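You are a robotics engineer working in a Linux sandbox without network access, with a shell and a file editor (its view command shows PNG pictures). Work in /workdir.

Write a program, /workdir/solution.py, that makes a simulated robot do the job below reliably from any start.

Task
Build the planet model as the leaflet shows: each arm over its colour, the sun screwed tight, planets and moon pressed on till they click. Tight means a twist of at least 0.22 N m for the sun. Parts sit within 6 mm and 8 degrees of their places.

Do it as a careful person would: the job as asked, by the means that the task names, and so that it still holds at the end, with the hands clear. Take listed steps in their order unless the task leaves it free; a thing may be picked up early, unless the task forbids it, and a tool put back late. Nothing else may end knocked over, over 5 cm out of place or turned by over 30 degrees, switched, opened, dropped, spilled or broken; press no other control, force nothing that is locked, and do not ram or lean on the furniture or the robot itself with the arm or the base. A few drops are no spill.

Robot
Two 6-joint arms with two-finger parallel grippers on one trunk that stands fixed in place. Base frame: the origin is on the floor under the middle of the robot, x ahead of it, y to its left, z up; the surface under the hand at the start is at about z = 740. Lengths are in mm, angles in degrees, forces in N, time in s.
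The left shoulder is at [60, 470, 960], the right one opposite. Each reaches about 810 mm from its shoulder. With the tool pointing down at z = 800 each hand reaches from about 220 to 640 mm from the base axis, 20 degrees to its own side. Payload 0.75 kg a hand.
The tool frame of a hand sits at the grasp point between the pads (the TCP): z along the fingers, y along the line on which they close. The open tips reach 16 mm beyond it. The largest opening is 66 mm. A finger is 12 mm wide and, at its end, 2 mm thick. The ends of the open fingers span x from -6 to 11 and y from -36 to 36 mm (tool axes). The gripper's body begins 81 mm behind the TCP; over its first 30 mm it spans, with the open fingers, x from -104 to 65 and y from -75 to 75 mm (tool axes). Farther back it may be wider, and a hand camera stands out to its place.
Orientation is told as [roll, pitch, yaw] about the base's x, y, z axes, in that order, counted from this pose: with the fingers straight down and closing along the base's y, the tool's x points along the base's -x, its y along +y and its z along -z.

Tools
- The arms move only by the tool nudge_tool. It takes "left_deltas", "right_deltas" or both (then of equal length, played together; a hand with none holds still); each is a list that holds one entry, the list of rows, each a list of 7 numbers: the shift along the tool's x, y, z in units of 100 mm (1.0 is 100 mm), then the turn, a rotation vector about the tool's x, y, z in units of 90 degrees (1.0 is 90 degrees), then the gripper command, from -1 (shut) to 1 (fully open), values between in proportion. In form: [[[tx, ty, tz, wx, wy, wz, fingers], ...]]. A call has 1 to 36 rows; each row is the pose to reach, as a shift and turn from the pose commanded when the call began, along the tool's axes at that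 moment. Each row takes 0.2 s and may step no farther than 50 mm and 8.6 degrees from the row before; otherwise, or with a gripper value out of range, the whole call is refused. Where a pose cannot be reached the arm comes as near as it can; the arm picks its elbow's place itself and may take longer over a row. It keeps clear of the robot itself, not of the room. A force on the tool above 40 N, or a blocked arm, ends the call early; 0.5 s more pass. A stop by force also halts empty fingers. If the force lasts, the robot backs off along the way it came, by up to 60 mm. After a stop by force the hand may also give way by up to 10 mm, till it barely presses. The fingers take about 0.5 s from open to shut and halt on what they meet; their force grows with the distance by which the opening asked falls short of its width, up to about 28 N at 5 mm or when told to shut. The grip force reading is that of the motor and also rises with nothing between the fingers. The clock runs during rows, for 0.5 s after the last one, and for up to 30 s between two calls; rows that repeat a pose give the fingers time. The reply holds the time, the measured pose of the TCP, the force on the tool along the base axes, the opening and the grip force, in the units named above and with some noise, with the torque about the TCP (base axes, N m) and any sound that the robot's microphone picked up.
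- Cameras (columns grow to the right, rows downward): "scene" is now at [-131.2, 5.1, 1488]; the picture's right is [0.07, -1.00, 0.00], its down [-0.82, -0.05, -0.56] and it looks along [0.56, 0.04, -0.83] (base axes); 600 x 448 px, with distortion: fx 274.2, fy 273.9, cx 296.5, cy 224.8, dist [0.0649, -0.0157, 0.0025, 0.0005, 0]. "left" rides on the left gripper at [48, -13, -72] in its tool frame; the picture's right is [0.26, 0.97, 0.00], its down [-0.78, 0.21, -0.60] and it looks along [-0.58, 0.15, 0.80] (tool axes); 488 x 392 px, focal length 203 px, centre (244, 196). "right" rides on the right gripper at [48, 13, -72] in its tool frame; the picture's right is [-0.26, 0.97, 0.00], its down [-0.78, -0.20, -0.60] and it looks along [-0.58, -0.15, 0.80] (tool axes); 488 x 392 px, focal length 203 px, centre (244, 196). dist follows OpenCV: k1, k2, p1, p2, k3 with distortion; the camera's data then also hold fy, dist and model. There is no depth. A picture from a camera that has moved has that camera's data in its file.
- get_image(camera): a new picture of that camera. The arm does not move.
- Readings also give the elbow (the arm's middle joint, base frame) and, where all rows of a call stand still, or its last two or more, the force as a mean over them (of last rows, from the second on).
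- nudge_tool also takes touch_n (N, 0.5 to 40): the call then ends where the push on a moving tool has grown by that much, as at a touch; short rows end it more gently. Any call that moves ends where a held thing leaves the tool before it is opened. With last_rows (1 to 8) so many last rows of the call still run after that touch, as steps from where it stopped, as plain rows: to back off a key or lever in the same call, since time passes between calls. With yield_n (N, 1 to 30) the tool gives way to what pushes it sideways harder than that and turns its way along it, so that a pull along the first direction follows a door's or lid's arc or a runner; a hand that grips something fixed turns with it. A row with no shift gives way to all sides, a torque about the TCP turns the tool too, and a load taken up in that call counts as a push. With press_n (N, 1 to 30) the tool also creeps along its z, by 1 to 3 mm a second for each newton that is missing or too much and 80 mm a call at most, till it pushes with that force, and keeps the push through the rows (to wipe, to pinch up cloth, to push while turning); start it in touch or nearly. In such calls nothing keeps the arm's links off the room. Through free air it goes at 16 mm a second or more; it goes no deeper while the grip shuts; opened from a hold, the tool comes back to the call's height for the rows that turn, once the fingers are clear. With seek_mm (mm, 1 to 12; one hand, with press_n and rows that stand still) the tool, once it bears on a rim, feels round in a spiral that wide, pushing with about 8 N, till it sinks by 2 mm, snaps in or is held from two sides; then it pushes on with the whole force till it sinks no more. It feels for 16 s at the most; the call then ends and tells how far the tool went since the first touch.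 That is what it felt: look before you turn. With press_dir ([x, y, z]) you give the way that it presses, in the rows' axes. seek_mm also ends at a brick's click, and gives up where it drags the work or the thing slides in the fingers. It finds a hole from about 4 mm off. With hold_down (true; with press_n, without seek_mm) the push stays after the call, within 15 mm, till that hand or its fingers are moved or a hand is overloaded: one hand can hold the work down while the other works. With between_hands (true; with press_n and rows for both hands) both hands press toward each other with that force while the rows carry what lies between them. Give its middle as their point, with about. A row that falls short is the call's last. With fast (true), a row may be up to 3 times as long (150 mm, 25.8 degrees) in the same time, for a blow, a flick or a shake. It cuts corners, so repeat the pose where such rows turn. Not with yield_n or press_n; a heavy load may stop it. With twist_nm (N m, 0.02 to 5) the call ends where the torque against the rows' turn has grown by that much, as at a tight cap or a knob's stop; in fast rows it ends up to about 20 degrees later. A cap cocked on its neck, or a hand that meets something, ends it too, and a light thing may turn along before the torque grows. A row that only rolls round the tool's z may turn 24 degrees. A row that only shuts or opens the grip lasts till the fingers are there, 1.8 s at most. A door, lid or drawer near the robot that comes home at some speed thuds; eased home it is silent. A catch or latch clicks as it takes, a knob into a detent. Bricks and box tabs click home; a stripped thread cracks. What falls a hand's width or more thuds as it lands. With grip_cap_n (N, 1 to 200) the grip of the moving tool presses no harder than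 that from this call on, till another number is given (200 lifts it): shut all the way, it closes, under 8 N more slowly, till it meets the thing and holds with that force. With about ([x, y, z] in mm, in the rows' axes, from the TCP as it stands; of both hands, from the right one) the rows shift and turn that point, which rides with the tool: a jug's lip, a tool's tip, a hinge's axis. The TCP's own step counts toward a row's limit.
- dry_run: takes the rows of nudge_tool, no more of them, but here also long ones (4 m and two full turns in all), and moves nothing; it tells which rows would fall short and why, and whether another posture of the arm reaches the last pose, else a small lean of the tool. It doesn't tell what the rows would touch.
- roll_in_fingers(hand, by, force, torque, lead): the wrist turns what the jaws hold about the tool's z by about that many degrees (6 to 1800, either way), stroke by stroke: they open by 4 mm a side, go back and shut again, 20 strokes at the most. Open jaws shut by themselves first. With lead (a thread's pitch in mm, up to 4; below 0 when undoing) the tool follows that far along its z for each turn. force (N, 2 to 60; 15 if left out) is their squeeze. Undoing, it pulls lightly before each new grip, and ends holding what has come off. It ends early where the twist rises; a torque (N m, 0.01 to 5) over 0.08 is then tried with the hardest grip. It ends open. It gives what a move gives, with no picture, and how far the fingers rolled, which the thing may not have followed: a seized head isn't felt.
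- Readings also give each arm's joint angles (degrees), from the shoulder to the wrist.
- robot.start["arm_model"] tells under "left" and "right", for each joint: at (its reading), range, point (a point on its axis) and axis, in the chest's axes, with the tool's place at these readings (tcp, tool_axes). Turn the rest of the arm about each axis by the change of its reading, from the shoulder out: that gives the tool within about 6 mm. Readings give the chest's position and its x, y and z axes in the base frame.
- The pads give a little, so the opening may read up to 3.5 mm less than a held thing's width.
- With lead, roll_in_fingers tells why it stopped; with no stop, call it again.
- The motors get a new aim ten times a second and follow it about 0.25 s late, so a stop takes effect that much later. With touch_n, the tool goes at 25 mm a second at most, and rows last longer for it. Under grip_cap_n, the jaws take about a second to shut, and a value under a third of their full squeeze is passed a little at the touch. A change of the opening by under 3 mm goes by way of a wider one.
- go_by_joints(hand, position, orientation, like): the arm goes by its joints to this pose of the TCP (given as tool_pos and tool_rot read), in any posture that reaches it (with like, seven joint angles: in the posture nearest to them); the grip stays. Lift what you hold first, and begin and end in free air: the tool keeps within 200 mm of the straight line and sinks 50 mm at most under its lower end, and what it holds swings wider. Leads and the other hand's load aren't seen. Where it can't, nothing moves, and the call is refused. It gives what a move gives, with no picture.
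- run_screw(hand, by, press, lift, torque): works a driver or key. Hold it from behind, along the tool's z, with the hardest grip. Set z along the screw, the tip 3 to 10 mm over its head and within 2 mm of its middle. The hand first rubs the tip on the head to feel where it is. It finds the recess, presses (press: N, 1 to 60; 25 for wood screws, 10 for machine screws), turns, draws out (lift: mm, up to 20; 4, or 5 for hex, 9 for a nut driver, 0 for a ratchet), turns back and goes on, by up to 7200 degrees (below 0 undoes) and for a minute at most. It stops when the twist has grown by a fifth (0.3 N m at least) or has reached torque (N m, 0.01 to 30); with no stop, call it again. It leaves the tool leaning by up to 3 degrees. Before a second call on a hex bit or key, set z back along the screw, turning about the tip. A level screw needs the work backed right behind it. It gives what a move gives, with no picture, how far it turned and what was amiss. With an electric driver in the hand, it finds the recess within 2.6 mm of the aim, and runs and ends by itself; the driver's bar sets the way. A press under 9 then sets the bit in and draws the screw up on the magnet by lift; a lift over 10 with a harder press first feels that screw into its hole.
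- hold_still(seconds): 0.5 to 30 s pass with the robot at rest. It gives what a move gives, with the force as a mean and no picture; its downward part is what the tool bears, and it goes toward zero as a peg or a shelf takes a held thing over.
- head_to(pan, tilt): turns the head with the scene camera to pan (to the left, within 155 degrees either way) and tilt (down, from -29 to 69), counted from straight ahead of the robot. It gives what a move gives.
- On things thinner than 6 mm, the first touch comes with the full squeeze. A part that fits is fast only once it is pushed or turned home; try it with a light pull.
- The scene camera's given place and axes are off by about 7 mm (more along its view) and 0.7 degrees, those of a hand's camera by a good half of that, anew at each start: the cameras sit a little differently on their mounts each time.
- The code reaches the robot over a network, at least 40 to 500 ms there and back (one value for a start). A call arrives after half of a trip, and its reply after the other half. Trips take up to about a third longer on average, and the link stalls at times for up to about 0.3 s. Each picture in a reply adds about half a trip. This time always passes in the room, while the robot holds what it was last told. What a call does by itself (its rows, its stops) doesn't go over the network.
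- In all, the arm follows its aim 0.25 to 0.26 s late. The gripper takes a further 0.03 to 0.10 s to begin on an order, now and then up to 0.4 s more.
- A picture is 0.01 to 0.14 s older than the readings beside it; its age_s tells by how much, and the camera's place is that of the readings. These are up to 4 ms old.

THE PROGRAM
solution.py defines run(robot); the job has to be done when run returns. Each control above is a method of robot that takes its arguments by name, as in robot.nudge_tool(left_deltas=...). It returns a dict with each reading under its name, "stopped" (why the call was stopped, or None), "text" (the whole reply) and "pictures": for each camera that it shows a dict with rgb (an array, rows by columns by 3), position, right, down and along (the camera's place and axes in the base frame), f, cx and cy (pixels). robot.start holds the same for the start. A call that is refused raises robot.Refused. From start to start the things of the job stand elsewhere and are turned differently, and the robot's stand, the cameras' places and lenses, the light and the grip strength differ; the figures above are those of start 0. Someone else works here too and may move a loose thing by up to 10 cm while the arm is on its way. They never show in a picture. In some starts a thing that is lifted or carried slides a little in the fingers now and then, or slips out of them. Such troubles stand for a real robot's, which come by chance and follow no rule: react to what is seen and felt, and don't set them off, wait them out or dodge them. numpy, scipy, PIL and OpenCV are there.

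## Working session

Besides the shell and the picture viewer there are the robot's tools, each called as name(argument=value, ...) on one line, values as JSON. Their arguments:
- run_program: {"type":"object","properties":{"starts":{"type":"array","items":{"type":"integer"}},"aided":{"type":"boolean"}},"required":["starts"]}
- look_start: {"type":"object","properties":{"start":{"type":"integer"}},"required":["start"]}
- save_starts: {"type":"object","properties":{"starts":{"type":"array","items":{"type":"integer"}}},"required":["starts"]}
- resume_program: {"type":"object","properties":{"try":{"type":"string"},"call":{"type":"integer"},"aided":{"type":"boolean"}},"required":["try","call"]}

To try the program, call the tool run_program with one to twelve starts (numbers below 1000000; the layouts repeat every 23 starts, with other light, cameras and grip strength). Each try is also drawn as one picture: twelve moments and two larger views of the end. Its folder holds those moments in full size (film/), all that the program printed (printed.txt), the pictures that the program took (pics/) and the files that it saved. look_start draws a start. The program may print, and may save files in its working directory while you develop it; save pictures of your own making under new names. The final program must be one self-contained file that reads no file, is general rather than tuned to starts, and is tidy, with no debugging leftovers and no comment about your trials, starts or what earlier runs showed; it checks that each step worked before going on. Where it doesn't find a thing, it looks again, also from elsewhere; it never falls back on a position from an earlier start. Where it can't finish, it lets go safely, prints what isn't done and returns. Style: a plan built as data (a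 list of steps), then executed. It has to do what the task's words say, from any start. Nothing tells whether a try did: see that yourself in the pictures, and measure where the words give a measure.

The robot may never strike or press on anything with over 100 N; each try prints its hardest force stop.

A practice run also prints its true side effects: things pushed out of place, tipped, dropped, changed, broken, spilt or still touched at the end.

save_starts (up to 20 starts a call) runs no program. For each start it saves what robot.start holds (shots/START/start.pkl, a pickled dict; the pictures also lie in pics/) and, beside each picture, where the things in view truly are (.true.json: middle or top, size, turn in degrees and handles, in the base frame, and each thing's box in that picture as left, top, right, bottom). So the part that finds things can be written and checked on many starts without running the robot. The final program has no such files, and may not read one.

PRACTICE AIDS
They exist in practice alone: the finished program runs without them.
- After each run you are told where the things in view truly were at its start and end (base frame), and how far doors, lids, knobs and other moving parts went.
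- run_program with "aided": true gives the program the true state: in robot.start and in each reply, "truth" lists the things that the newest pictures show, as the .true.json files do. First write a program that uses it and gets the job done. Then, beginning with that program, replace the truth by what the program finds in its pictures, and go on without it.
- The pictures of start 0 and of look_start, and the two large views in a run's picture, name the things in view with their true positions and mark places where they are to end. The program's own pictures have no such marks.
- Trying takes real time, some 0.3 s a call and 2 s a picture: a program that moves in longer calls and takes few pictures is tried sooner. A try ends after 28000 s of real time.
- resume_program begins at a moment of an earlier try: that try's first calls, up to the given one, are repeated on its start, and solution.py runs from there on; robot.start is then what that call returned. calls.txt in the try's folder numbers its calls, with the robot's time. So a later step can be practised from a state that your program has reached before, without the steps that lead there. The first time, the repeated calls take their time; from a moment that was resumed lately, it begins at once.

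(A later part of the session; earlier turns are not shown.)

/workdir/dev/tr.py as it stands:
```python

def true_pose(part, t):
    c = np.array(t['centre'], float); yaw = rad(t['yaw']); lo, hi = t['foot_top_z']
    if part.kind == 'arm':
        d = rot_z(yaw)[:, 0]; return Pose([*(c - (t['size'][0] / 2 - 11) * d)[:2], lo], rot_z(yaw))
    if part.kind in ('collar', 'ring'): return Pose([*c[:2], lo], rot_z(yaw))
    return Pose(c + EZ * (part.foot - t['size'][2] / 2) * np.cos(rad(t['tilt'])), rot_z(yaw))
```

```bash
cd /workdir; grep -v "   dip\|CHECK" runs/028_start25/log.txt | cut -c1-170; grep -c "   dip" runs/028_start25/log.txt
```

```text
   2 plan green planet right 1.7 [ 45.  34. 103.  16.  31. -46.] [57. 23. 91.  2. 52. -7.] lean 15
  14   seen [-1.2  0.9  0.5] [-101.8    0.3] 0.68 [err [-0.4  0.2 -1.2] tilt 0]
  18   grip 18.0 [ 2.2 -0.3  8.4]
  23   held [1.1 0.4 0.3] [-0.3  0.7  0.1] 0.65 [err [ 0.4 -0.2 -1.8] tilt 2] mine 3
  27   held [ 0.1  0.  -0.1] [-0.2  0.1  0. ] 0.63 [err [ 0.2 -0.2 -1.8] tilt 0] mine 1
  27   dial 94 [-0.3 -0.4  0. ] -0.02
  29   held [ 0.1 -0.  -0. ] [-0.1 -0.1  0. ] 0.61 [err [ 0.9 -0.5 -2.2] tilt 0] mine 1
  29   dial 98 [ 0.1 -0.1  0. ] 0.02
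  29   pin [-0.2 -1.4  0.2] 0.45 [yaw 0.4]
  40    peck [0. 0.] [ 0.3 -0.9 -8.1] [ 0.  -0.7  0.3] False [err [ 0.2  0.1 -1.7] tilt 0] mine 1
  44    push 3 [ 0.9 -1.5 -2.6] [2.5 5.6 5.2] 18.0 [err [ 1.7 -1.3 -2.3] tilt 1] mine 1
  52   after [ 0.3 -0.3 -1.5] [-0. -0.  0.] 0.74 [err [0.9 0.2 0.4] tilt 0]
  52 plan grey planet right 1.9 [ 36.  62.  45.  15.  68. -74.] [ 62.  45.  52.   8.  70. -33.] lean 15
  58 TROUBLE the right hand did not get where it was sent call 33
  64 plan grey planet right 1.9 [ 36.  62.  45.  15.  68. -74.] [ 62.  45.  52.   8.  70. -33.] lean 15
  85   seen [-0.7 -0.2 -1. ] [0. 0.] 0.68 [err [ 0.4 -0.5 -0.4] tilt 0]
  92   grip 13.1 [ 1.9  0.1 12.2]
  99   held [2.  0.3 0.7] [-0.2  0.4  0.1] 0.61 [err [ 1.3 -1.  -3.1] tilt 2] mine 2
 108   held [ 0.   0.1 -0.1] [-0.1  0.2  0. ] 0.61 [err [ 1.9 -1.3 -2.3] tilt 2] mine 3
 108   dial 0 [-90.  -68.   -0.1] -25.0
 111   held [ 0.   0.  -0.1] [-0.   0.1  0. ] 0.61 [err [ 1.5 -1.7 -2.4] tilt 1] mine 2
 111   dial 0 [-96.  -64.   -0.1] -25.0
 111   pin [-0.4 -3.   0. ] 0.41 [yaw 0.6]
 127    peck [0. 0.] [ 0.3 -1.2 -8.3] [ 2.7  5.  -0.1] False [err [ 2.  -1.7 -2.7] tilt 1] mine 1
 132    push 3 [ 0.7 -1.4 -2.5] [ 7.5 13.9 13.5] 13.1 [err [ 1.2 -1.8 -1.9] tilt 1] mine 2
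 142   after [ 0.3  0.  -0.7] [-0. -0.  0.] 0.55 [err [ 0.6 -0.3  0.6] tilt 0]
 142 plan white moon right 2.8 [ 35.  43.  89.  42.  37. -86.] [ 62.  11. 112.  28.  33. -52.] lean 30
 152   seen [-1.5  0.3  0.2] [0. 0.] 0.44 [err [ 0.3 -0.  -0.1] tilt 0]
 170 found white moon [443.4 -93.8 753.5] [0. 0.] 0.75 [err [ 0.9 -0.2 -0.5] tilt 0]
 170 plan white moon right 2.8 [ 35.  43.  89.  42.  37. -87.] [ 62.  11. 112.  28.  33. -52.] lean 30
 175   seen [-0.1  0.4 -0. ] [0. 0.] 0.29 [err [ 0.7  0.3 -0.6] tilt 0]
 194 found white moon [443.4 -93.7 753.5] [0. 0.] 0.69 [err [ 0.8 -0.  -0.6] tilt 0]
 195 plan white moon right 2.8 [ 35.  43.  89.  42.  37. -87.] [ 62.  11. 112.  28.  33. -52.] lean 30
 205   seen [-0.4 -0.1  0.5] [0. 0.] 0.49 [err [ 0.4 -0.1 -0.1] tilt 0]
 215   grip 11.1 [ 2.2  0.2 11.1]
 220   held [2.1 0.4 0.9] [-0.3 -0.   0.2] 0.59 [err [ 1.1 -1.1 -2.4] tilt 2] mine 2
 224   held [ 0.   0.1 -0.2] [-0.1  0.1  0. ] 0.59 [err [ 1.3 -1.4 -2. ] tilt 2] mine 2
 224   dial 100 [ 0.3 -0.4  0. ] -0.78
 227   held [ 0.1  0.  -0.2] [-0.   0.1  0. ] 0.59 [err [ 1.3 -1.  -1.9] tilt 1] mine 1
 227   dial 97 [ 0.  -0.1  0. ] 0.03
 227   pin [-0.5 -1.8  0. ] 0.43 [yaw -0.2]
 243    peck [0. 0.] [ 1.1  2.  -2.5] [-0.7  0.2  5.7] False [err [ 0.7 -0.2 -1.9] tilt 2] mine 1
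 246   held [ 0.2 -0.  -0.3] [-0.   0.2  0. ] 0.59 [err [ 1.1 -0.8 -1.9] tilt 3] mine 2
 254    peck [0. 0.] [ 0.7  2.5 -2.8] [-0.5  1.   9.3] False [err [ 1.2 -0.8 -2.2] tilt 5] mine 1
 257   held [ 0.3 -0.  -0.3] [-0.   0.2  0. ] 0.61 [err [ 1.4 -1.4 -1.9] tilt 6] mine 1
 266    peck [ 0.5 -0.5] [ 0.2 -1.1 -5.8] [0.3 3.1 2.3] False [err [ 1.2 -1.  -1.2] tilt 5] mine 1
 268    push 3 [ 0.7 -4.3 -1.4] [-0.7  3.2  7.7] 11.1 [err [ 0.1 -1.5 -1.8] tilt 1] mine 2
 277   after [-0.4 -0.  -2. ] [-0.  0.  0.] 0.62 [err [-0.5  2.8 -0.4] tilt 0]
 277 plan blue planet right 1.6 [ 28.  62.  44. -14.  67.  63.] [ 70.  22.  93. -11.  54.  44.] lean 15
 284   seen [-0.3 -0.7  0.2] [0. 0.] 0.85 [err [ 0.1 -0.3 -0.7] tilt 0]
 290   grip 19.3 [2.2 0.  8.4]
 294   held [-0.6  0.3  0.6] [-0.2 -0.1  0. ] 0.65 [err [ 0.1 -0.4 -1.9] tilt 1] mine 1
 300   held [-0.   0.   0.3] [ 0.   0.1 -0. ] 0.65 [err [ 0.3 -0.3 -1.3] tilt 1] mine 1
 300   dial 79 [-1.  -0.1  0. ] 0.99
 302   held [ 0.  -0.1 -0. ] [ 0.1 -0.1 -0. ] 0.55 [err [ 1.   0.2 -1.7] tilt 1] mine 1
 302   dial 81 [-0.1 -0.3  0. ] 0.14
 302   pin [-1.6 -1.6  0. ] 0.34 [yaw -0.1]
 313    peck [0. 0.] [ 0.6 -0.6 -7.6] [-0.3  2.   2.4] False [err [ 1.  -0.2 -2. ] tilt 2] mine 1
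 315    push 3 [ 0.4 -1.  -1.5] [1.6 5.4 7.6] 19.3 [err [ 1.7 -0.4 -1.9] tilt 2] mine 2
 322   after [ 0.1 -0.1 -0.2] [-0.  0.  0.] 0.65 [err [-0.6  0.6 -0.4] tilt 0]
 323 plan yellow planet right 1.3 [ 47.  23. 121. -12.  33.  72.] [45. 45. 50.  0. 77. -3.] lean 8
 328   seen [-0.3 -0.8  0.4] [0. 0.] 0.91 [err [-0.3  0.7 -0.6] tilt 0]
 333   grip 38.1 [ 1.9 -0.2  7.6]
 336   held [-0.6  0.2  0.3] [-0.  -0.4 -0. ] 0.72 [err [ 0.6  0.2 -1.2] tilt 0] mine 2
 340   held [ 0.3  0.1 -0.3] [ 0.  -0.3 -0. ] 0.74 [err [-0.2 -1.1 -1.9] tilt 2] mine 1
 340   dial 51 [ 0.6 -0.   0. ] 0.26
 343   held [0.  0.1 0. ] [-0.  0. -0.] 0.77 [err [-0.4 -0.2 -1.1] tilt 1] mine 1
 343   dial 50 [ 0.1 -0.3  0. ] -0.07
 343   pin [-1.2  0.1  0.2] 0.58 [yaw -0.4]
 364    peck [0. 0.] [ 0.8 -1.  -7.7] [8.  8.2 1.3] False [err [-1.2 -0.1 -1.3] tilt 1] mine 1
 366    push 3 [ 0.8 -1.6 -1.4] [-0.5  1.   6. ] 38.1 [err [-0.2 -0.6 -1.1] tilt 1] mine 1
 373   after [ 0.2 -0.4 -0.8] [-0.  -0.  -0.1] 0.64 [err [0.  2.  0.4] tilt 0]
 373 plan orange planet right 1.4 [ 24.  22. 121.  -9.  32.  46.] [ 74.  41.  58.   3.  74. -20.] lean 8
 380   seen [ 0.3 -0.5  0.2] [0. 0.] 0.7 [err [ 0.3  0.6 -1.8] tilt 0]
 390   grip 38.3 [ 2.9 -0.4  8.9]
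 394   held [-1.2  0.1 -0.4] [ 0.  0. -0.] 0.78 [err [ 1.1 -0.1 -1.9] tilt 1] mine 2
 400   held [ 0.5  0.2 -0.4] [-0.  0.  0.] 0.72 [err [ 1.1 -0.1 -1.4] tilt 1] mine 1
 400   dial 55 [-1.   0.5  0. ] -0.55
 402   held [ 0.1  0.1 -0.2] [0. 0. 0.] 0.71 [err [ 1.6 -0.6 -1.4] tilt 1] mine 1
 402   dial 58 [0.  0.2 0. ] 0.03
 402   pin [-0.5  1.  -0.2] 0.53 [yaw -0.3]
 419    peck [0. 0.] [-0.4  0.6 -1.7] [ 0.8  4.8 14.1] False [err [ 1.9 -1.4 -0.8] tilt 2] mine 1
 422   held [ 0.   0.  -0.1] [-0. -0.  0.] 0.69 [err [ 1.4 -2.1 -1.1] tilt 1] mine 2
 430    peck [0. 0.] [ 0.8 -0.7 -8.3] [1.  3.2 8.1] True [err [ 2.1 -1.8 -1.4] tilt 1] mine 1
 437   after [-0.1  0.2 -0.7] [ 0. -0.  0.] 0.61 [err [ 1.3 -0.9 -0.1] tilt 0]
 437 plan red planet right 1.1 [ 33.  66.  40.   6.  53. -15.] [56. 51. 43.  3. 64. -7.] lean 23
 445   seen [-0.4  0.1 -0.1] [0. 0.] 0.87 [err [ 0.6  0.  -0.4] tilt 0]
 453   grip 15.3 [ 2.4  0.1 10.6]
 459   held [1.1 0.4 0.9] [-0.3  0.   0.1] 0.68 [err [ 1.  -1.4 -2.5] tilt 2] mine 2
 464   held [-0.1  0.1 -0.1] [-0.1  0.2  0. ] 0.68 [err [ 1.8 -1.8 -2.3] tilt 1] mine 1
 464   dial 0 [-114.    84.    -0.1] -25.0
 467   held [ 0.   0.  -0.1] [-0.   0.1  0. ] 0.68 [err [ 1.1 -2.1 -1.7] tilt 1] mine 1
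 467   dial 0 [-120.    80.    -0.1] -25.0
 467   pin [0.2 0.8 0. ] 0.65 [yaw -0.3]
 480    peck [0. 0.] [-0.2  0.  -1.9] [ 6.5 11.3  3.3] False [err [ 1.7 -1.8 -1.3] tilt 0] mine 1
 484   held [ 0.  -0.  -0.1] [-0.   0.1  0. ] 0.68 [err [ 0.9 -1.6 -2.3] tilt 1] mine 1
 507    peck [0. 0.] [ 0.4 -0.7 -5.2] [3.9 7.4 0.8] False [err [ 1.2 -1.6 -1.6] tilt 1] mine 1
 509    push 3 [ 0.1 -1.6 -1.3] [-1.1  1.2  6.3] 15.3 [err [ 0.8 -2.3 -1.7] tilt 1] mine 2
 518   after [ 0.6 -0.4 -0.9] [-0. -0. -0.] 0.64 [err [-0.2  0.3 -0.4] tilt 0]
 518 plan planet ring right 0.9 [24. 40. 88.  1. 45. -7.] [ 45.  45.  50.   2.  78. -15.] lean 8
 526   seen [ 0.2 -0.   0.1] [0. 0.] 0.9 [err [ 1.3 -0.4 -0.6] tilt 0]
 531   grip 57.0 [ 2.8 -0.3 13.2]
 536   held [-1.   0.2  0.3] [-0.5  1.6  0.1] 0.5 [err [ 2.  -1.6 -1. ] tilt 2] mine 3
 542   held [ 0.3  0.1 -0.4] [-0.2  0.5  0. ] 0.56 [err [ 2.1 -1.3 -0.3] tilt 1] mine 1
 542   dial 57 [ 1.  -1.4  0. ] 0.18
 545   held [ 1.4  0.2 -0.6] [-0.1 -2.5  0. ] 0.75 [err [-0.2 -0.9 -0. ] tilt 1] mine 2
 545   dial 54 [0.2 0.  0. ] -0.07
 545   planet [ 0.2  0.1 -0. ] 0.59 [err [-0.3  0.1  0.3] tilt 0]
 556   ring [ 0.5 -0.2  3. ] [7.1 4.9 1.7] [err [-0.8 -1.4  0.4] tilt 1] mine 1
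 566   after [ 0.6  0.1 -0.4] [-0.7  0.5  0. ] 0.88 [err [-1.3  1.1  0.3] tilt 0]
 568 real 568 {'head_to': 2, 'nudge_tool': 495, 'get_image': 62} calls 285
65
```

View /workdir/runs/028_start25/film.png

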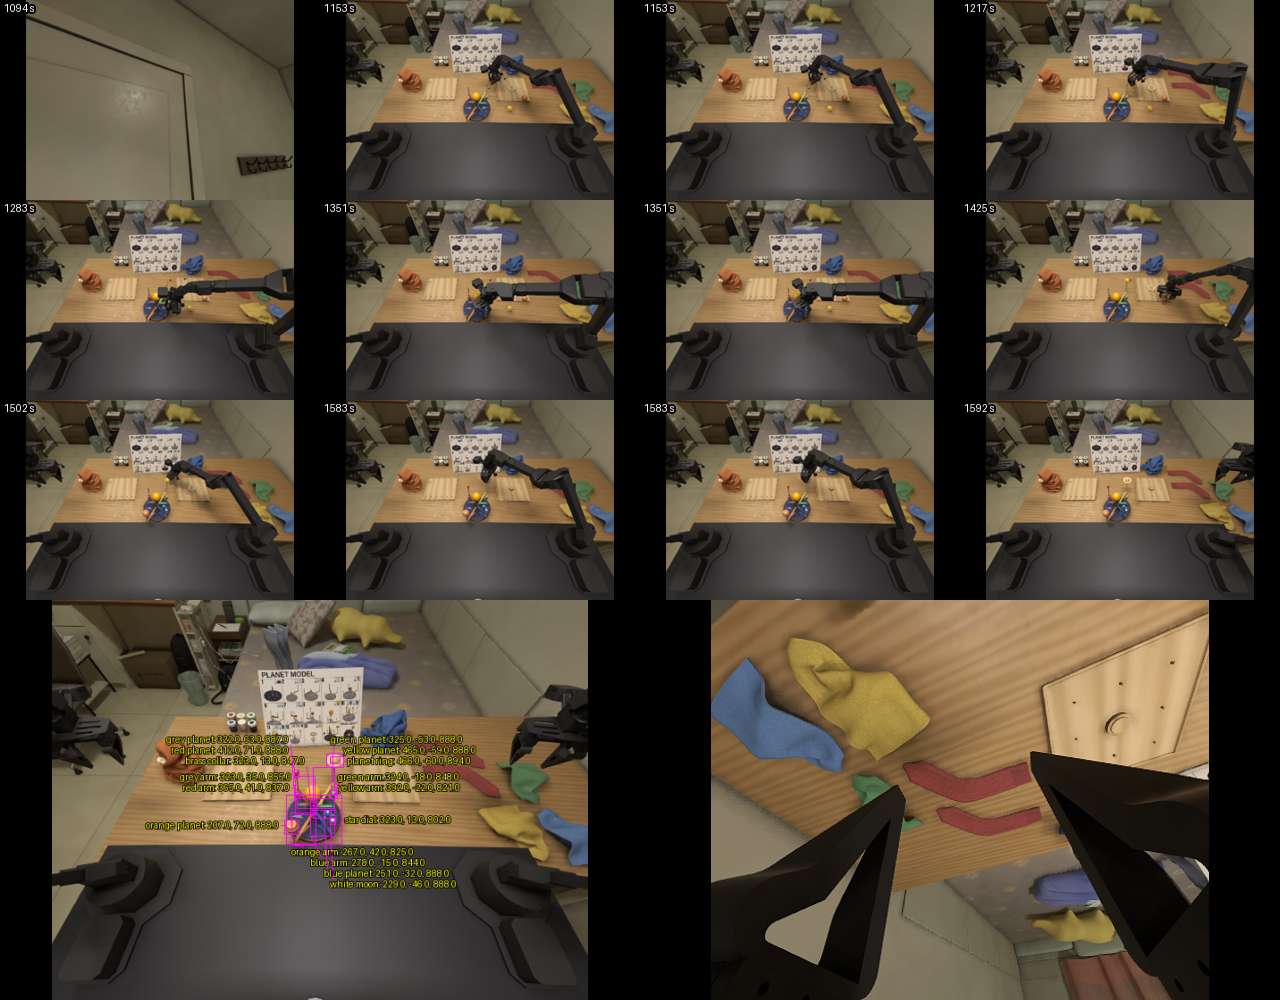

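```bash
cd /workdir && ls src dev && wc -l src/*.py && cat build.sh && cat src/80_build.py
```

```text
dev:
base0.py
base1.py
base2.py
base3.py
fake.py
kin.py
lint.py
log.py
rec.py
replay.py
t_a.py
t_body.py
t_pl.py
t_pl2.py
t_r.py
t_stud.py
t_sun.py
t_sun2.py
t_survey.py
t_survey2.py
tr.py

src:
10_geometry.py
20_arm.py
30_view.py
40_parts.py
50_world.py
55_sight.py
60_holds.py
70_shop.py
80_build.py
90_plan.py
  166 src/10_geometry.py
  170 src/20_arm.py
  205 src/30_view.py
   83 src/40_parts.py
  144 src/50_world.py
  318 src/55_sight.py
   90 src/60_holds.py
  208 src/70_shop.py
  413 src/80_build.py
   53 src/90_plan.py
 1850 total
#!/bin/bash
cd /workdir
cat src/[1-9]*.py dev/tr.py dev/log.py "$@" > /tmp/m.py
cat src/[1-9]*.py dev/tr.py dev/log.py "$@" dev/rec.py > solution.py


# ------------------------------------------------------- handling the parts

STROKE, FREE_RUN = rad(120), rad(1400)      # half a stroke of the wrist; what the sun surely turns freely
THREAD, TIGHT = 5.5, .33                    # the sun's way down its thread; the torque to end with


class Builder(Workshop):
    """The steps of the job."""

    def plan(self, part, targets, for_fitting):
        room = self.room(part)
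        plans = []
        for tight in (False, True):
            plan = plan_transfer(self.arms, room, part, targets, for_fitting, tight)
            plans.append((plan[0] + 4 * tight, *plan[1:]))
            if plan[0] < 9:
                break
        return cheapest(plans)

    def reach_down(self, arm, goal, tolerance, fix=np.zeros(3)):
        """Dips to a free pose again and again, each time aiming off by what was amiss; returns by how much."""
        for gain in (1, .7, .5, .4, .4, .4, .4):
            miss = arm.dip(goal + fix, EASING) + fix
            log('   dip', miss @ leaning(bearing(np.cross(goal.R[:, 1], EZ)), 0))
            if np.all(abs(miss @ leaning(bearing(np.cross(goal.R[:, 1], EZ)), 0)) < tolerance):
                return fix - .5 * miss
            fix = fix - gain * miss
        return fix

    def pick(self, part, targets, for_fitting):
        """Looks at a part from close by and takes it; returns the arm and the target for the part.

        Returns nothing if there is no hold that serves one of the targets.
        """
        for _ in range(5):
            self.find_missed()
            if not part.pose:
                self.search(part)
            cost, *plan = self.plan(part, targets, for_fitting)
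            if cost > (14 if for_fitting else 99):
                return None
            (arm, hold, target), before = plan, part.pose
            log('plan', part.name, arm.side, round(cost, 1), deg(arm.inverse(before @ hold.tool)).round(), deg(arm.inverse(target @ hold.tool)).round(), 'lean', round(deg(np.arccos(-hold.tool.R[2, 2]))))
            views = self.side_view(arm, part, before @ hold.tool)
            pose, merit = examine(part, before, views, self.ground, 1)
            if merit > .3 and norm(pose.p - before.p) < 9 and not self.missed - {part}:
                arm.opening = hold.opening
                self.travel(arm, arm.inverse(before @ hold.tool + EZ * 60), hold=0)
                arm.follow([arm.inverse(before @ hold.tool + EZ * 25)], hold=2, step=15)
                pose, merit = examine(part, pose, views + [self.review(arm.view())], self.ground, 1.5)
            log('  seen', pose.p - before.p, deg([pose.yaw, pose.tilt]), round(merit, 2), truth_gap(self, part, pose))
            if merit < GOOD_FIT:
                self.missed.add(part)
                continue
            part.pose = pose
            self.missed.discard(part)
            if self.missed or norm(pose.p - before.p) > 8 or norm(turn_vector(pose.R @ before.R.T)) > .25:
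                continue
            self.reach_down(arm, pose @ hold.tool, (2, .6, 1.5) if part.kind == 'planet' else (1.5, 1.5, 1.5))
            arm.load, arm.held = part, arm.tool.inverse() @ pose
            arm.grip(0)
            log('  grip', arm.width, arm.held.p)
            if -4.5 < arm.width - hold.width < 2:
                arm.held.p[1] = 0
                arm.glide(arm.tool + EZ * 14, 4)
                arm.glide(arm.tool + EZ * 36, hold=2)
                self.check_hold(arm)
                return arm, target
            self.let_go(arm)
        raise Trouble(f'the {part.name} could not be picked up')

    def check_hold(self, arm):
        """Sees where the part sits in the fingers; returns the picture."""
        view, part = arm.view(), arm.load
        if arm.width < 2 * part.radius - 6:
            raise Trouble(f'the {part.name} slipped out of the fingers')
        seen, merit = fit_held(part, arm.held, view.riding(view.tool))
        log('  held', seen.p - arm.held.p, deg(turn_vector(seen.R @ arm.held.R.T)), round(merit, 2), truth_held(self, arm, seen))
        keep(view, part, seen, arm.held)
        if merit > .3:
            arm.held = seen
        return view

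    def let_go(self, arm, rise=50):
        arm.relax()
        arm.load = None
        arm.grip(arm.width + 9)
        arm.glide(arm.tool + EZ * 12, 4)
        arm.glide(arm.tool + EZ * (rise - 12), hold=2)

    # ---- making room

    def free_spots(self, part, arm, keep_out, count=5):
        """Some (cost, pose) on the bare table where a part can be put down and picked up again."""
        room = self.room(part)
        tilts = [0] if part.pose.tilt < .3 else [0, part.pose.tilt]
        yaws = rad(np.arange(0, 360, 30)) if part.kind == 'arm' else rad([-25, 0, 25])
        spots = []
        for p in table_grid(270, 520, -520, 521, 25).reshape(-1, 3):
            reach = norm((p - arm.base.p)[:2])
            for tilt, yaw in product(tilts if 360 < reach < 570 else [], yaws):
                if not tilt and yaw and part.kind != 'arm':
                    continue
                pose = Pose(p + EZ * (part.radius if tilt else part.foot),
                            rot_z(yaw + bearing(p - arm.base.p)) @ rot_y(-tilt))
                balls = part.placed_balls(pose)
                about = (balls[::2, None, :3] + rim(part.radius + 16, 0, 8)).reshape(-1, 3)
                if room.floor(about).max() == TABLE and about[:, 0].min() > 240 and not keep_out(balls + [0, 0, 0, 12]):
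                    gap = room.ball_gaps(balls)[1]
                    if gap > 22:
                        spots.append((60 / gap + abs(reach - 480) / 60 + norm(p - part.pose.p) / 250 + 6 * bool(tilt), pose))
        spots.sort(key=lambda spot: spot[0])
        kinds = {}
        for cost, pose in spots:
            key = (round(deg(wrap(pose.yaw - bearing(pose.p - arm.base.p))) / 5), pose.tilt > 0)
            kinds.setdefault(key, []).append((cost, pose))
        return [spot for same in kinds.values() for spot in same[:1 if part.kind == 'arm' else count:2]]

    def set_aside(self, part, keep_out):
        """Puts a part down on a free spot within easy reach."""
        spots = {arm: self.free_spots(part, arm, keep_out) for arm in self.arms}
        picked = self.pick(part, spots.get, False)
        if not picked:
            raise Trouble(f'the {part.name} is out of reach')
        self.put_down(*picked)

    def put_down(self, arm, target):
        self.travel(arm, arm.inverse(target @ arm.held.inverse() + EZ * 50))
        self.check_hold(arm)
        goal = target @ arm.held.inverse()
        arm.glide(goal + EZ * 22)
        fix = self.reach_down(arm, goal + EZ * 8, (6, 6, 9))
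        miss = arm.dip(goal + fix - EZ * 1.5, (15, 10, 6, 4, 2.5, 1, 0), 2)
        log('  down', miss + fix, arm.force)
        arm.load.pose = arm.tool @ arm.held
        self.let_go(arm)

    def in_the_way(self, balls, start, end):
        """Whether balls lie in the dial's way from start to end, or where the model will stand."""
        path = np.linspace(start[:2], end[:2], 20)
        model = [(*end[:2], 120)] + [(*end[:2] + r * rot_z(self.dial.yaw + k * np.pi / 3)[:2, 0], 35)
                                     for k, name in enumerate(ARROWS)
                                     for r in np.linspace(60, self.parts[name + ' arm'].pins[-1][0], 4)]
        discs = np.vstack([np.c_[path, np.full(20, 112)], model])
        return (cdist(balls[:, :2], discs[:, :2]) - balls[:, 3:] - discs[:, 2]).min() < 0

    def keep_out(self, balls):
        return self.in_the_way(balls, self.dial.p, self.site)

    def choose_site(self):
        """The place in reach of both hands from above to which the dial slides with least ado."""
        floor, options = self.ground.under(self.clutter), []
        nearest = DECK[0][:, 0].max() + 22 - min(
            np.cos(self.dial.yaw + k * np.pi / 3) * self.parts[name + ' arm'].pins[-1][0]
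            for k, name in enumerate(ARROWS))
        for site in table_grid(325, 380, -60, 61, 10, self.dial.p[2]).reshape(-1, 3):
            left, right = (norm((site - arm.base.p)[:2]) for arm in self.arms)
            swept = np.linspace(self.dial.p, site, 20)[2:, None] + rim(108, 0, 40)
            blocking = sum(self.in_the_way(part.placed_balls(), self.dial.p, site)
                           for part in self.parts.values() if part.pose)
            options.append((blocking + 20 * (floor(swept) > TABLE).mean() + max(nearest - site[0], 0) / 2
                            + max(left - 560, 0) / 20
                            + max(right - 550, 0) / 10 + norm(site - self.dial.p) / 500, site))
        self.site = cheapest(options)[1]
        log('site', self.site, cheapest(options)[0])

    def clear_the_way(self):
        self.choose_site()
        for _ in range(10):
            self.find_missed()
            blocking = [p for p in self.parts.values() if p.pose and self.keep_out(p.placed_balls())]
            if not blocking:
                return
            self.set_aside(min(blocking, key=lambda part: part.pose.p[0]), self.keep_out)
        raise Trouble("parts still lie in the dial's way")

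    def check_dial(self, view):
        """Brings the dial's pose up to date from a view of it; tells whether that was clear."""
        dial, count = fit_dial(view, self.dial, True)
        if count < 30:
            dial, _ = spot_dial(view, self.dial.p, 130, self.dial.yaw + rad(np.arange(-40, 41, 5)))
            dial, count = fit_dial(view, dial, True)
        log('  dial', count, dial.p - self.dial.p, deg(wrap(dial.yaw - self.dial.yaw)).round(2))
        if count >= 30:
            change = dial @ self.dial.inverse()
            for part in self.parts.values():
                if part.fitted:
                    part.pose = change @ part.pose
            self.dial = dial
        return count >= 30

    def slide_dial(self):
        """Draws the dial by its post to the site."""
        for _ in range(5):
            way = self.site - self.dial.p
            if norm(way) < 12:
                break
            room, options = self.room(self.dial), []
            for arm, flat, lean, height in product(self.arms, rad(np.arange(30, 360, 60)), rad(np.arange(0, 66, 7.5)), (35, 55)):
                hold = hold_at(EZ * height, flat, lean, 12, 10, 26, 0).tool
                costs = [effort(arm, room, self.dial @ hold + way * s, 36, (0, 40, 80)) for s in np.linspace(0, 1, 11)]
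                count = int(np.cumprod(np.array(costs) < 12).sum())
                if count > 1:
                    options.append((np.mean(costs[:count]) + lean - 3 * count, arm, hold, (count - 1) / 10))
            if not options:
                raise Trouble('the dial is out of reach')
            _, arm, hold, share = cheapest(options)
            log('slide', arm.side, share, deg(arm.inverse(self.dial @ hold)).round(), deg(arm.inverse(self.dial @ hold + way * share)).round())
            before = self.dial.p
            self.check_dial(self.look(arm, arm.inverse(self.dial @ hold + EZ * 85)))
            if norm(self.dial.p - before) > 10:
                continue
            arm.opening = 36
            arm.glide(self.dial @ hold + EZ * 15)
            self.reach_down(arm, self.dial @ hold, (3, 1.5, 5))
            arm.grip(0)
            start = arm.tool
            if 6 < arm.width < 13:
                arm.glide(start + way * share, 9, force=9 * unit(way))
            self.dial = self.dial + (arm.tool.p - start.p) * [1, 1, 0]
            log('  slid', arm.width, arm.tool.p - start.p - way * share, arm.force)
            arm.relax()
            arm.grip(36)
            arm.glide(arm.tool + EZ * 85, hold=2)
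            self.check_dial(arm.view())
        self.dial_places.append(self.dial)
        for arm in sorted(self.arms, key=lambda arm: arm is not self.working):
            self.sight_dial(arm, 7, (135, 180))
        self.recalibrate()

    # ---- fitting

    def fetch(self, part, target):
        """Picks a part up so that it can be fitted at target, if need be by way of a free spot."""
        for _ in range(4):
            picked = self.pick(part, lambda arm: [(0, target)], True)
            if picked:
                return picked
            self.set_aside(part, self.keep_out)
        raise Trouble(f'no hold serves to fit the {part.name}')

    def hover(self, arm, place, height):
        """Brings the held part over a place on the dial; returns a picture from there."""
        self.travel(arm, arm.inverse(self.dial @ place @ arm.held.inverse() + EZ * height))
        view = self.check_hold(arm)
        self.check_dial(view)
        return view

    def feel_in(self, arm, place, entry, probe, sink, push):
        """Pecks until the held part slips on; place is its pose when it is home.

        A part that misses stops entry above its place.  A peck goes probe deeper than that,
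        and the part is on when it sinks by more than sink.
        """
        grid = table_grid(-5, 5.1, -5, 5.1, .25, 0)
        belief = np.exp(-(norm(grid, axis=2) / 1.2) ** 2 / 2)
        heights = [probe + 12, probe + 7, probe + 4, *np.arange(probe + 2, 0, -1.2), 0]
        fix = self.reach_down(arm, place @ arm.held.inverse() + EZ * (entry + 10), (9, 9, 9))
        for _ in range(14):
            aim = grid.reshape(-1, 3)[cv2.GaussianBlur(belief, (0, 0), 3.5).argmax()]
            top = place @ arm.held.inverse() + aim + EZ * entry
            fix = self.reach_down(arm, top + EZ * 4, (1, 1, 2), fix)
            arm.dip(top + fix - EZ * probe, heights, push)
            log('   peck', aim[:2], arm.tool.p - top.p, arm.force, 'snap' in arm.heard, truth_held(self, arm, arm.held))
            if top.p[2] - arm.tool.p[2] > sink or 'snap' in arm.heard:
                arm.load.pose = arm.tool @ arm.held
                return
            belief *= 1 - .8 * np.exp(-(norm(grid - aim, axis=2) / .9) ** 4)
            arm.glide(top + EZ * 14, 6, hold=2)
            self.check_hold(arm)
        raise Trouble(f'the {arm.load.name} does not go on')

    def thread_on(self, name, level, colour=None):
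        """Slides an arm or the collar down the post, to its level in the stack."""
        part, turned = self.parts[name], ARROWS.index(colour) * np.pi / 3 if colour else 0
        arm, target = self.fetch(part, self.dial @ Pose(EZ * (FLANGE_TOP + HUB_HEIGHT * level), rot_z(turned)))
        place = self.dial.inverse() @ target
        entry = POST_TOP - place.p[2]
        self.hover(arm, place, entry + 40)
        self.feel_in(arm, self.dial @ place, entry, min(entry, 9), 3.5, 3)
        seat = self.dial @ place @ arm.held.inverse()
        seat = seat + (arm.tool.p - seat.p) * [1, 1, 0]
        arm.glide(seat - EZ, 5, force=-EZ * 4, hold=1)
        log('  seat', arm.tool.p - seat.p, arm.force, arm.width)
        part.pose, part.fitted = self.dial @ place, True
        self.let_go(arm, entry + 45)
        self.inspect(arm, part)

    def inspect(self, arm, part):
        view = arm.view()
        pose, merit = refit(part, part.pose, [view], [.5, .5, 4, .3, .3, 2] if part.kind != 'ring' else [1, 1, 3, 6, 6, 0])
        log('  after', pose.p - part.pose.p, deg(turn_vector(pose.R @ part.pose.R.T)), round(merit, 2), truth_gap(self, part))

    def stroke(self, arm, start, end, idle):
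        """Turns the gripped sun from one roll to another, in steps that grow shorter as it binds.

        Returns how far it went and the torque beyond the idle one.
        """
        angle, torque = start, 0
        while angle < end - rad(2) and torque < TIGHT:
            angle = min(angle + rad(5 if torque > .1 else 18), end)
            arm.roll_to(angle)
            torque = arm.twist - idle
            log('     twist', round(deg(angle)), torque)
        return angle - start, torque

    def screw_on(self, name):
        """Sets the sun on the post's thread and turns it, stroke by stroke, until it is tight."""
        part = self.parts[name]
        arm, _ = self.fetch(part, self.dial + EZ * (SUN_SEAT + part.foot))
        upright = leaning(bearing(self.dial.p - arm.base.p), 0) @ rot_z(-STROKE)
        place = self.dial.inverse() @ Pose(self.dial.p + EZ * (SUN_SEAT + part.foot),
                                           rot_z((Pose(R=upright) @ arm.held).yaw))
        self.hover(arm, place, 45)
        self.feel_in(arm, self.dial @ place, STUD_TOP - SUN_SEAT, 6, 2.2, 3)
        part.pose, part.fitted = self.dial @ place, True
        turned, idles, fix = 0, [], np.zeros(3)
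        for _ in range(16):
            arm.send([arm.bearing_down(8)])
            start = arm.q[5]
            if turned < FREE_RUN:
                arm.roll_to(STROKE)
                idles.append(arm.twist)
                angle, torque = STROKE - start, arm.twist - np.median(idles)
            else:
                angle, torque = self.stroke(arm, start, STROKE, np.median(idles))
            turned += angle
            log('  stroke', round(deg(turned)), arm.twist, arm.tool.p - part.pose.p, arm.width, truth_gap(self, part))
            if torque >= TIGHT:
                self.let_go(arm, 70)
                self.inspect(arm, part)
                return
            arm.relax()
            arm.grip(62)
            goal = Pose(part.pose.p + EZ * (TIP - 9 + max(THREAD - turned / (2 * np.pi), 0)), upright)
            arm.follow([arm.inverse(goal + EZ * 15)])
            fix = self.reach_down(arm, goal, (1.5, 1.5, 3), fix)
            arm.grip(0)
        raise Trouble('the sun does not get tight')

    def press_on(self, name, colour, pin=0):
        """Sets a planet on its pin and presses it till it snaps."""
        part, carrier = self.parts[name], self.parts[colour + ' arm']
        x, height = carrier.pins[pin]
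        arm, target = self.fetch(part, carrier.pose @ Pose([x, 0, height - STUD + part.foot]))
        place = self.dial.inverse() @ target
        views = [self.hover(arm, place, 60), self.hover(arm, place, 32)]
        top, clear = find_pin(views, carrier.pose([x, 0, height - .4]), 3 + x / 30)
        log('  pin', (top - carrier.pose([x, 0, height - .4])) @ carrier.pose.R, clear, truth_pin(self, carrier, x, top))
        place = self.dial @ place
        if clear > .3:
            place = Pose(top + EZ * (part.foot - STUD), place.R)
        arm.heard = ''
        self.feel_in(arm, place, STUD, 5.5, 3, 1)
        for push in (3, 6, 0, 5, 8, 0, 6, 10, 0, 12):
            if 'snap' in arm.heard:
                break
            if push:
                arm.send([arm.bearing_down(push)], hold=1)
            else:
                arm.relax()
                arm.grip(arm.width + 8)
                arm.grip(0)
            log('   push', push, (arm.tool @ arm.held).p - place.p, arm.force, arm.width, truth_held(self, arm, arm.held))
        if 'snap' not in arm.heard:
            raise Trouble(f'the {name} does not snap on')
        part.pose, part.fitted = place, True
        self.let_go(arm)
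        self.inspect(arm, part)

    def lay_on(self, name, planet):
        """Lowers the ring over its planet, onto the ledge."""
        part, planet = self.parts[name], self.parts[planet]
        arm, target = self.fetch(part, Pose(planet.pose.p))
        place = self.dial.inverse() @ target
        views = [self.hover(arm, place, 70), self.hover(arm, place, 40)]
        pose, merit = refit(planet, planet.pose, views, [3, 3, .5, 0, 0, 0])
        log('  planet', pose.p - planet.pose.p, merit, truth_gap(self, planet, pose))
        if merit > .3:
            planet.pose = pose
        place = Pose(planet.pose.p, (self.dial @ place).R)
        seat = place @ arm.held.inverse()
        fix = self.reach_down(arm, seat + EZ * 20, (1.2, 1.2, 2))
        arm.dip(seat + fix + EZ, (30, 24, 18, 14, 11, 8, 6, 4, 2, 1, 0))
        log('  ring', arm.tool.p - seat.p, arm.force, truth_held(self, arm, arm.held))
        part.pose, part.fitted = place, True
        self.let_go(arm, 70)
        self.inspect(arm, part)

    # ---- when something goes wrong

    def recover(self):
        """Puts down what the working hand still holds and takes the hand clear."""
        arm = self.working
        if arm is None:
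            return
        part = arm.load
        if part and not part.fitted and arm.width > 2 * part.radius - 6:
            arm.glide(arm.tool + EZ * 100, 8, hold=2)
            self.check_hold(arm)
            part.pose = arm.tool @ arm.held
            room = self.room(part)
            cost, *spot = cheapest((price + effort(arm, room, pose @ spin @ arm.held.inverse(), arm.width + 10), pose @ spin)
                                   for price, pose in self.free_spots(part, arm, self.keep_out)
                                   for spin in (SPINS[:1] if part.kind == 'arm' else SPINS))
            self.put_down(arm, *spot)
            return
        if part and not part.fitted:
            part.pose = Pose([*arm.tool.p[:2], TABLE + part.foot])
            self.missed.add(part)
        self.let_go(arm)
```

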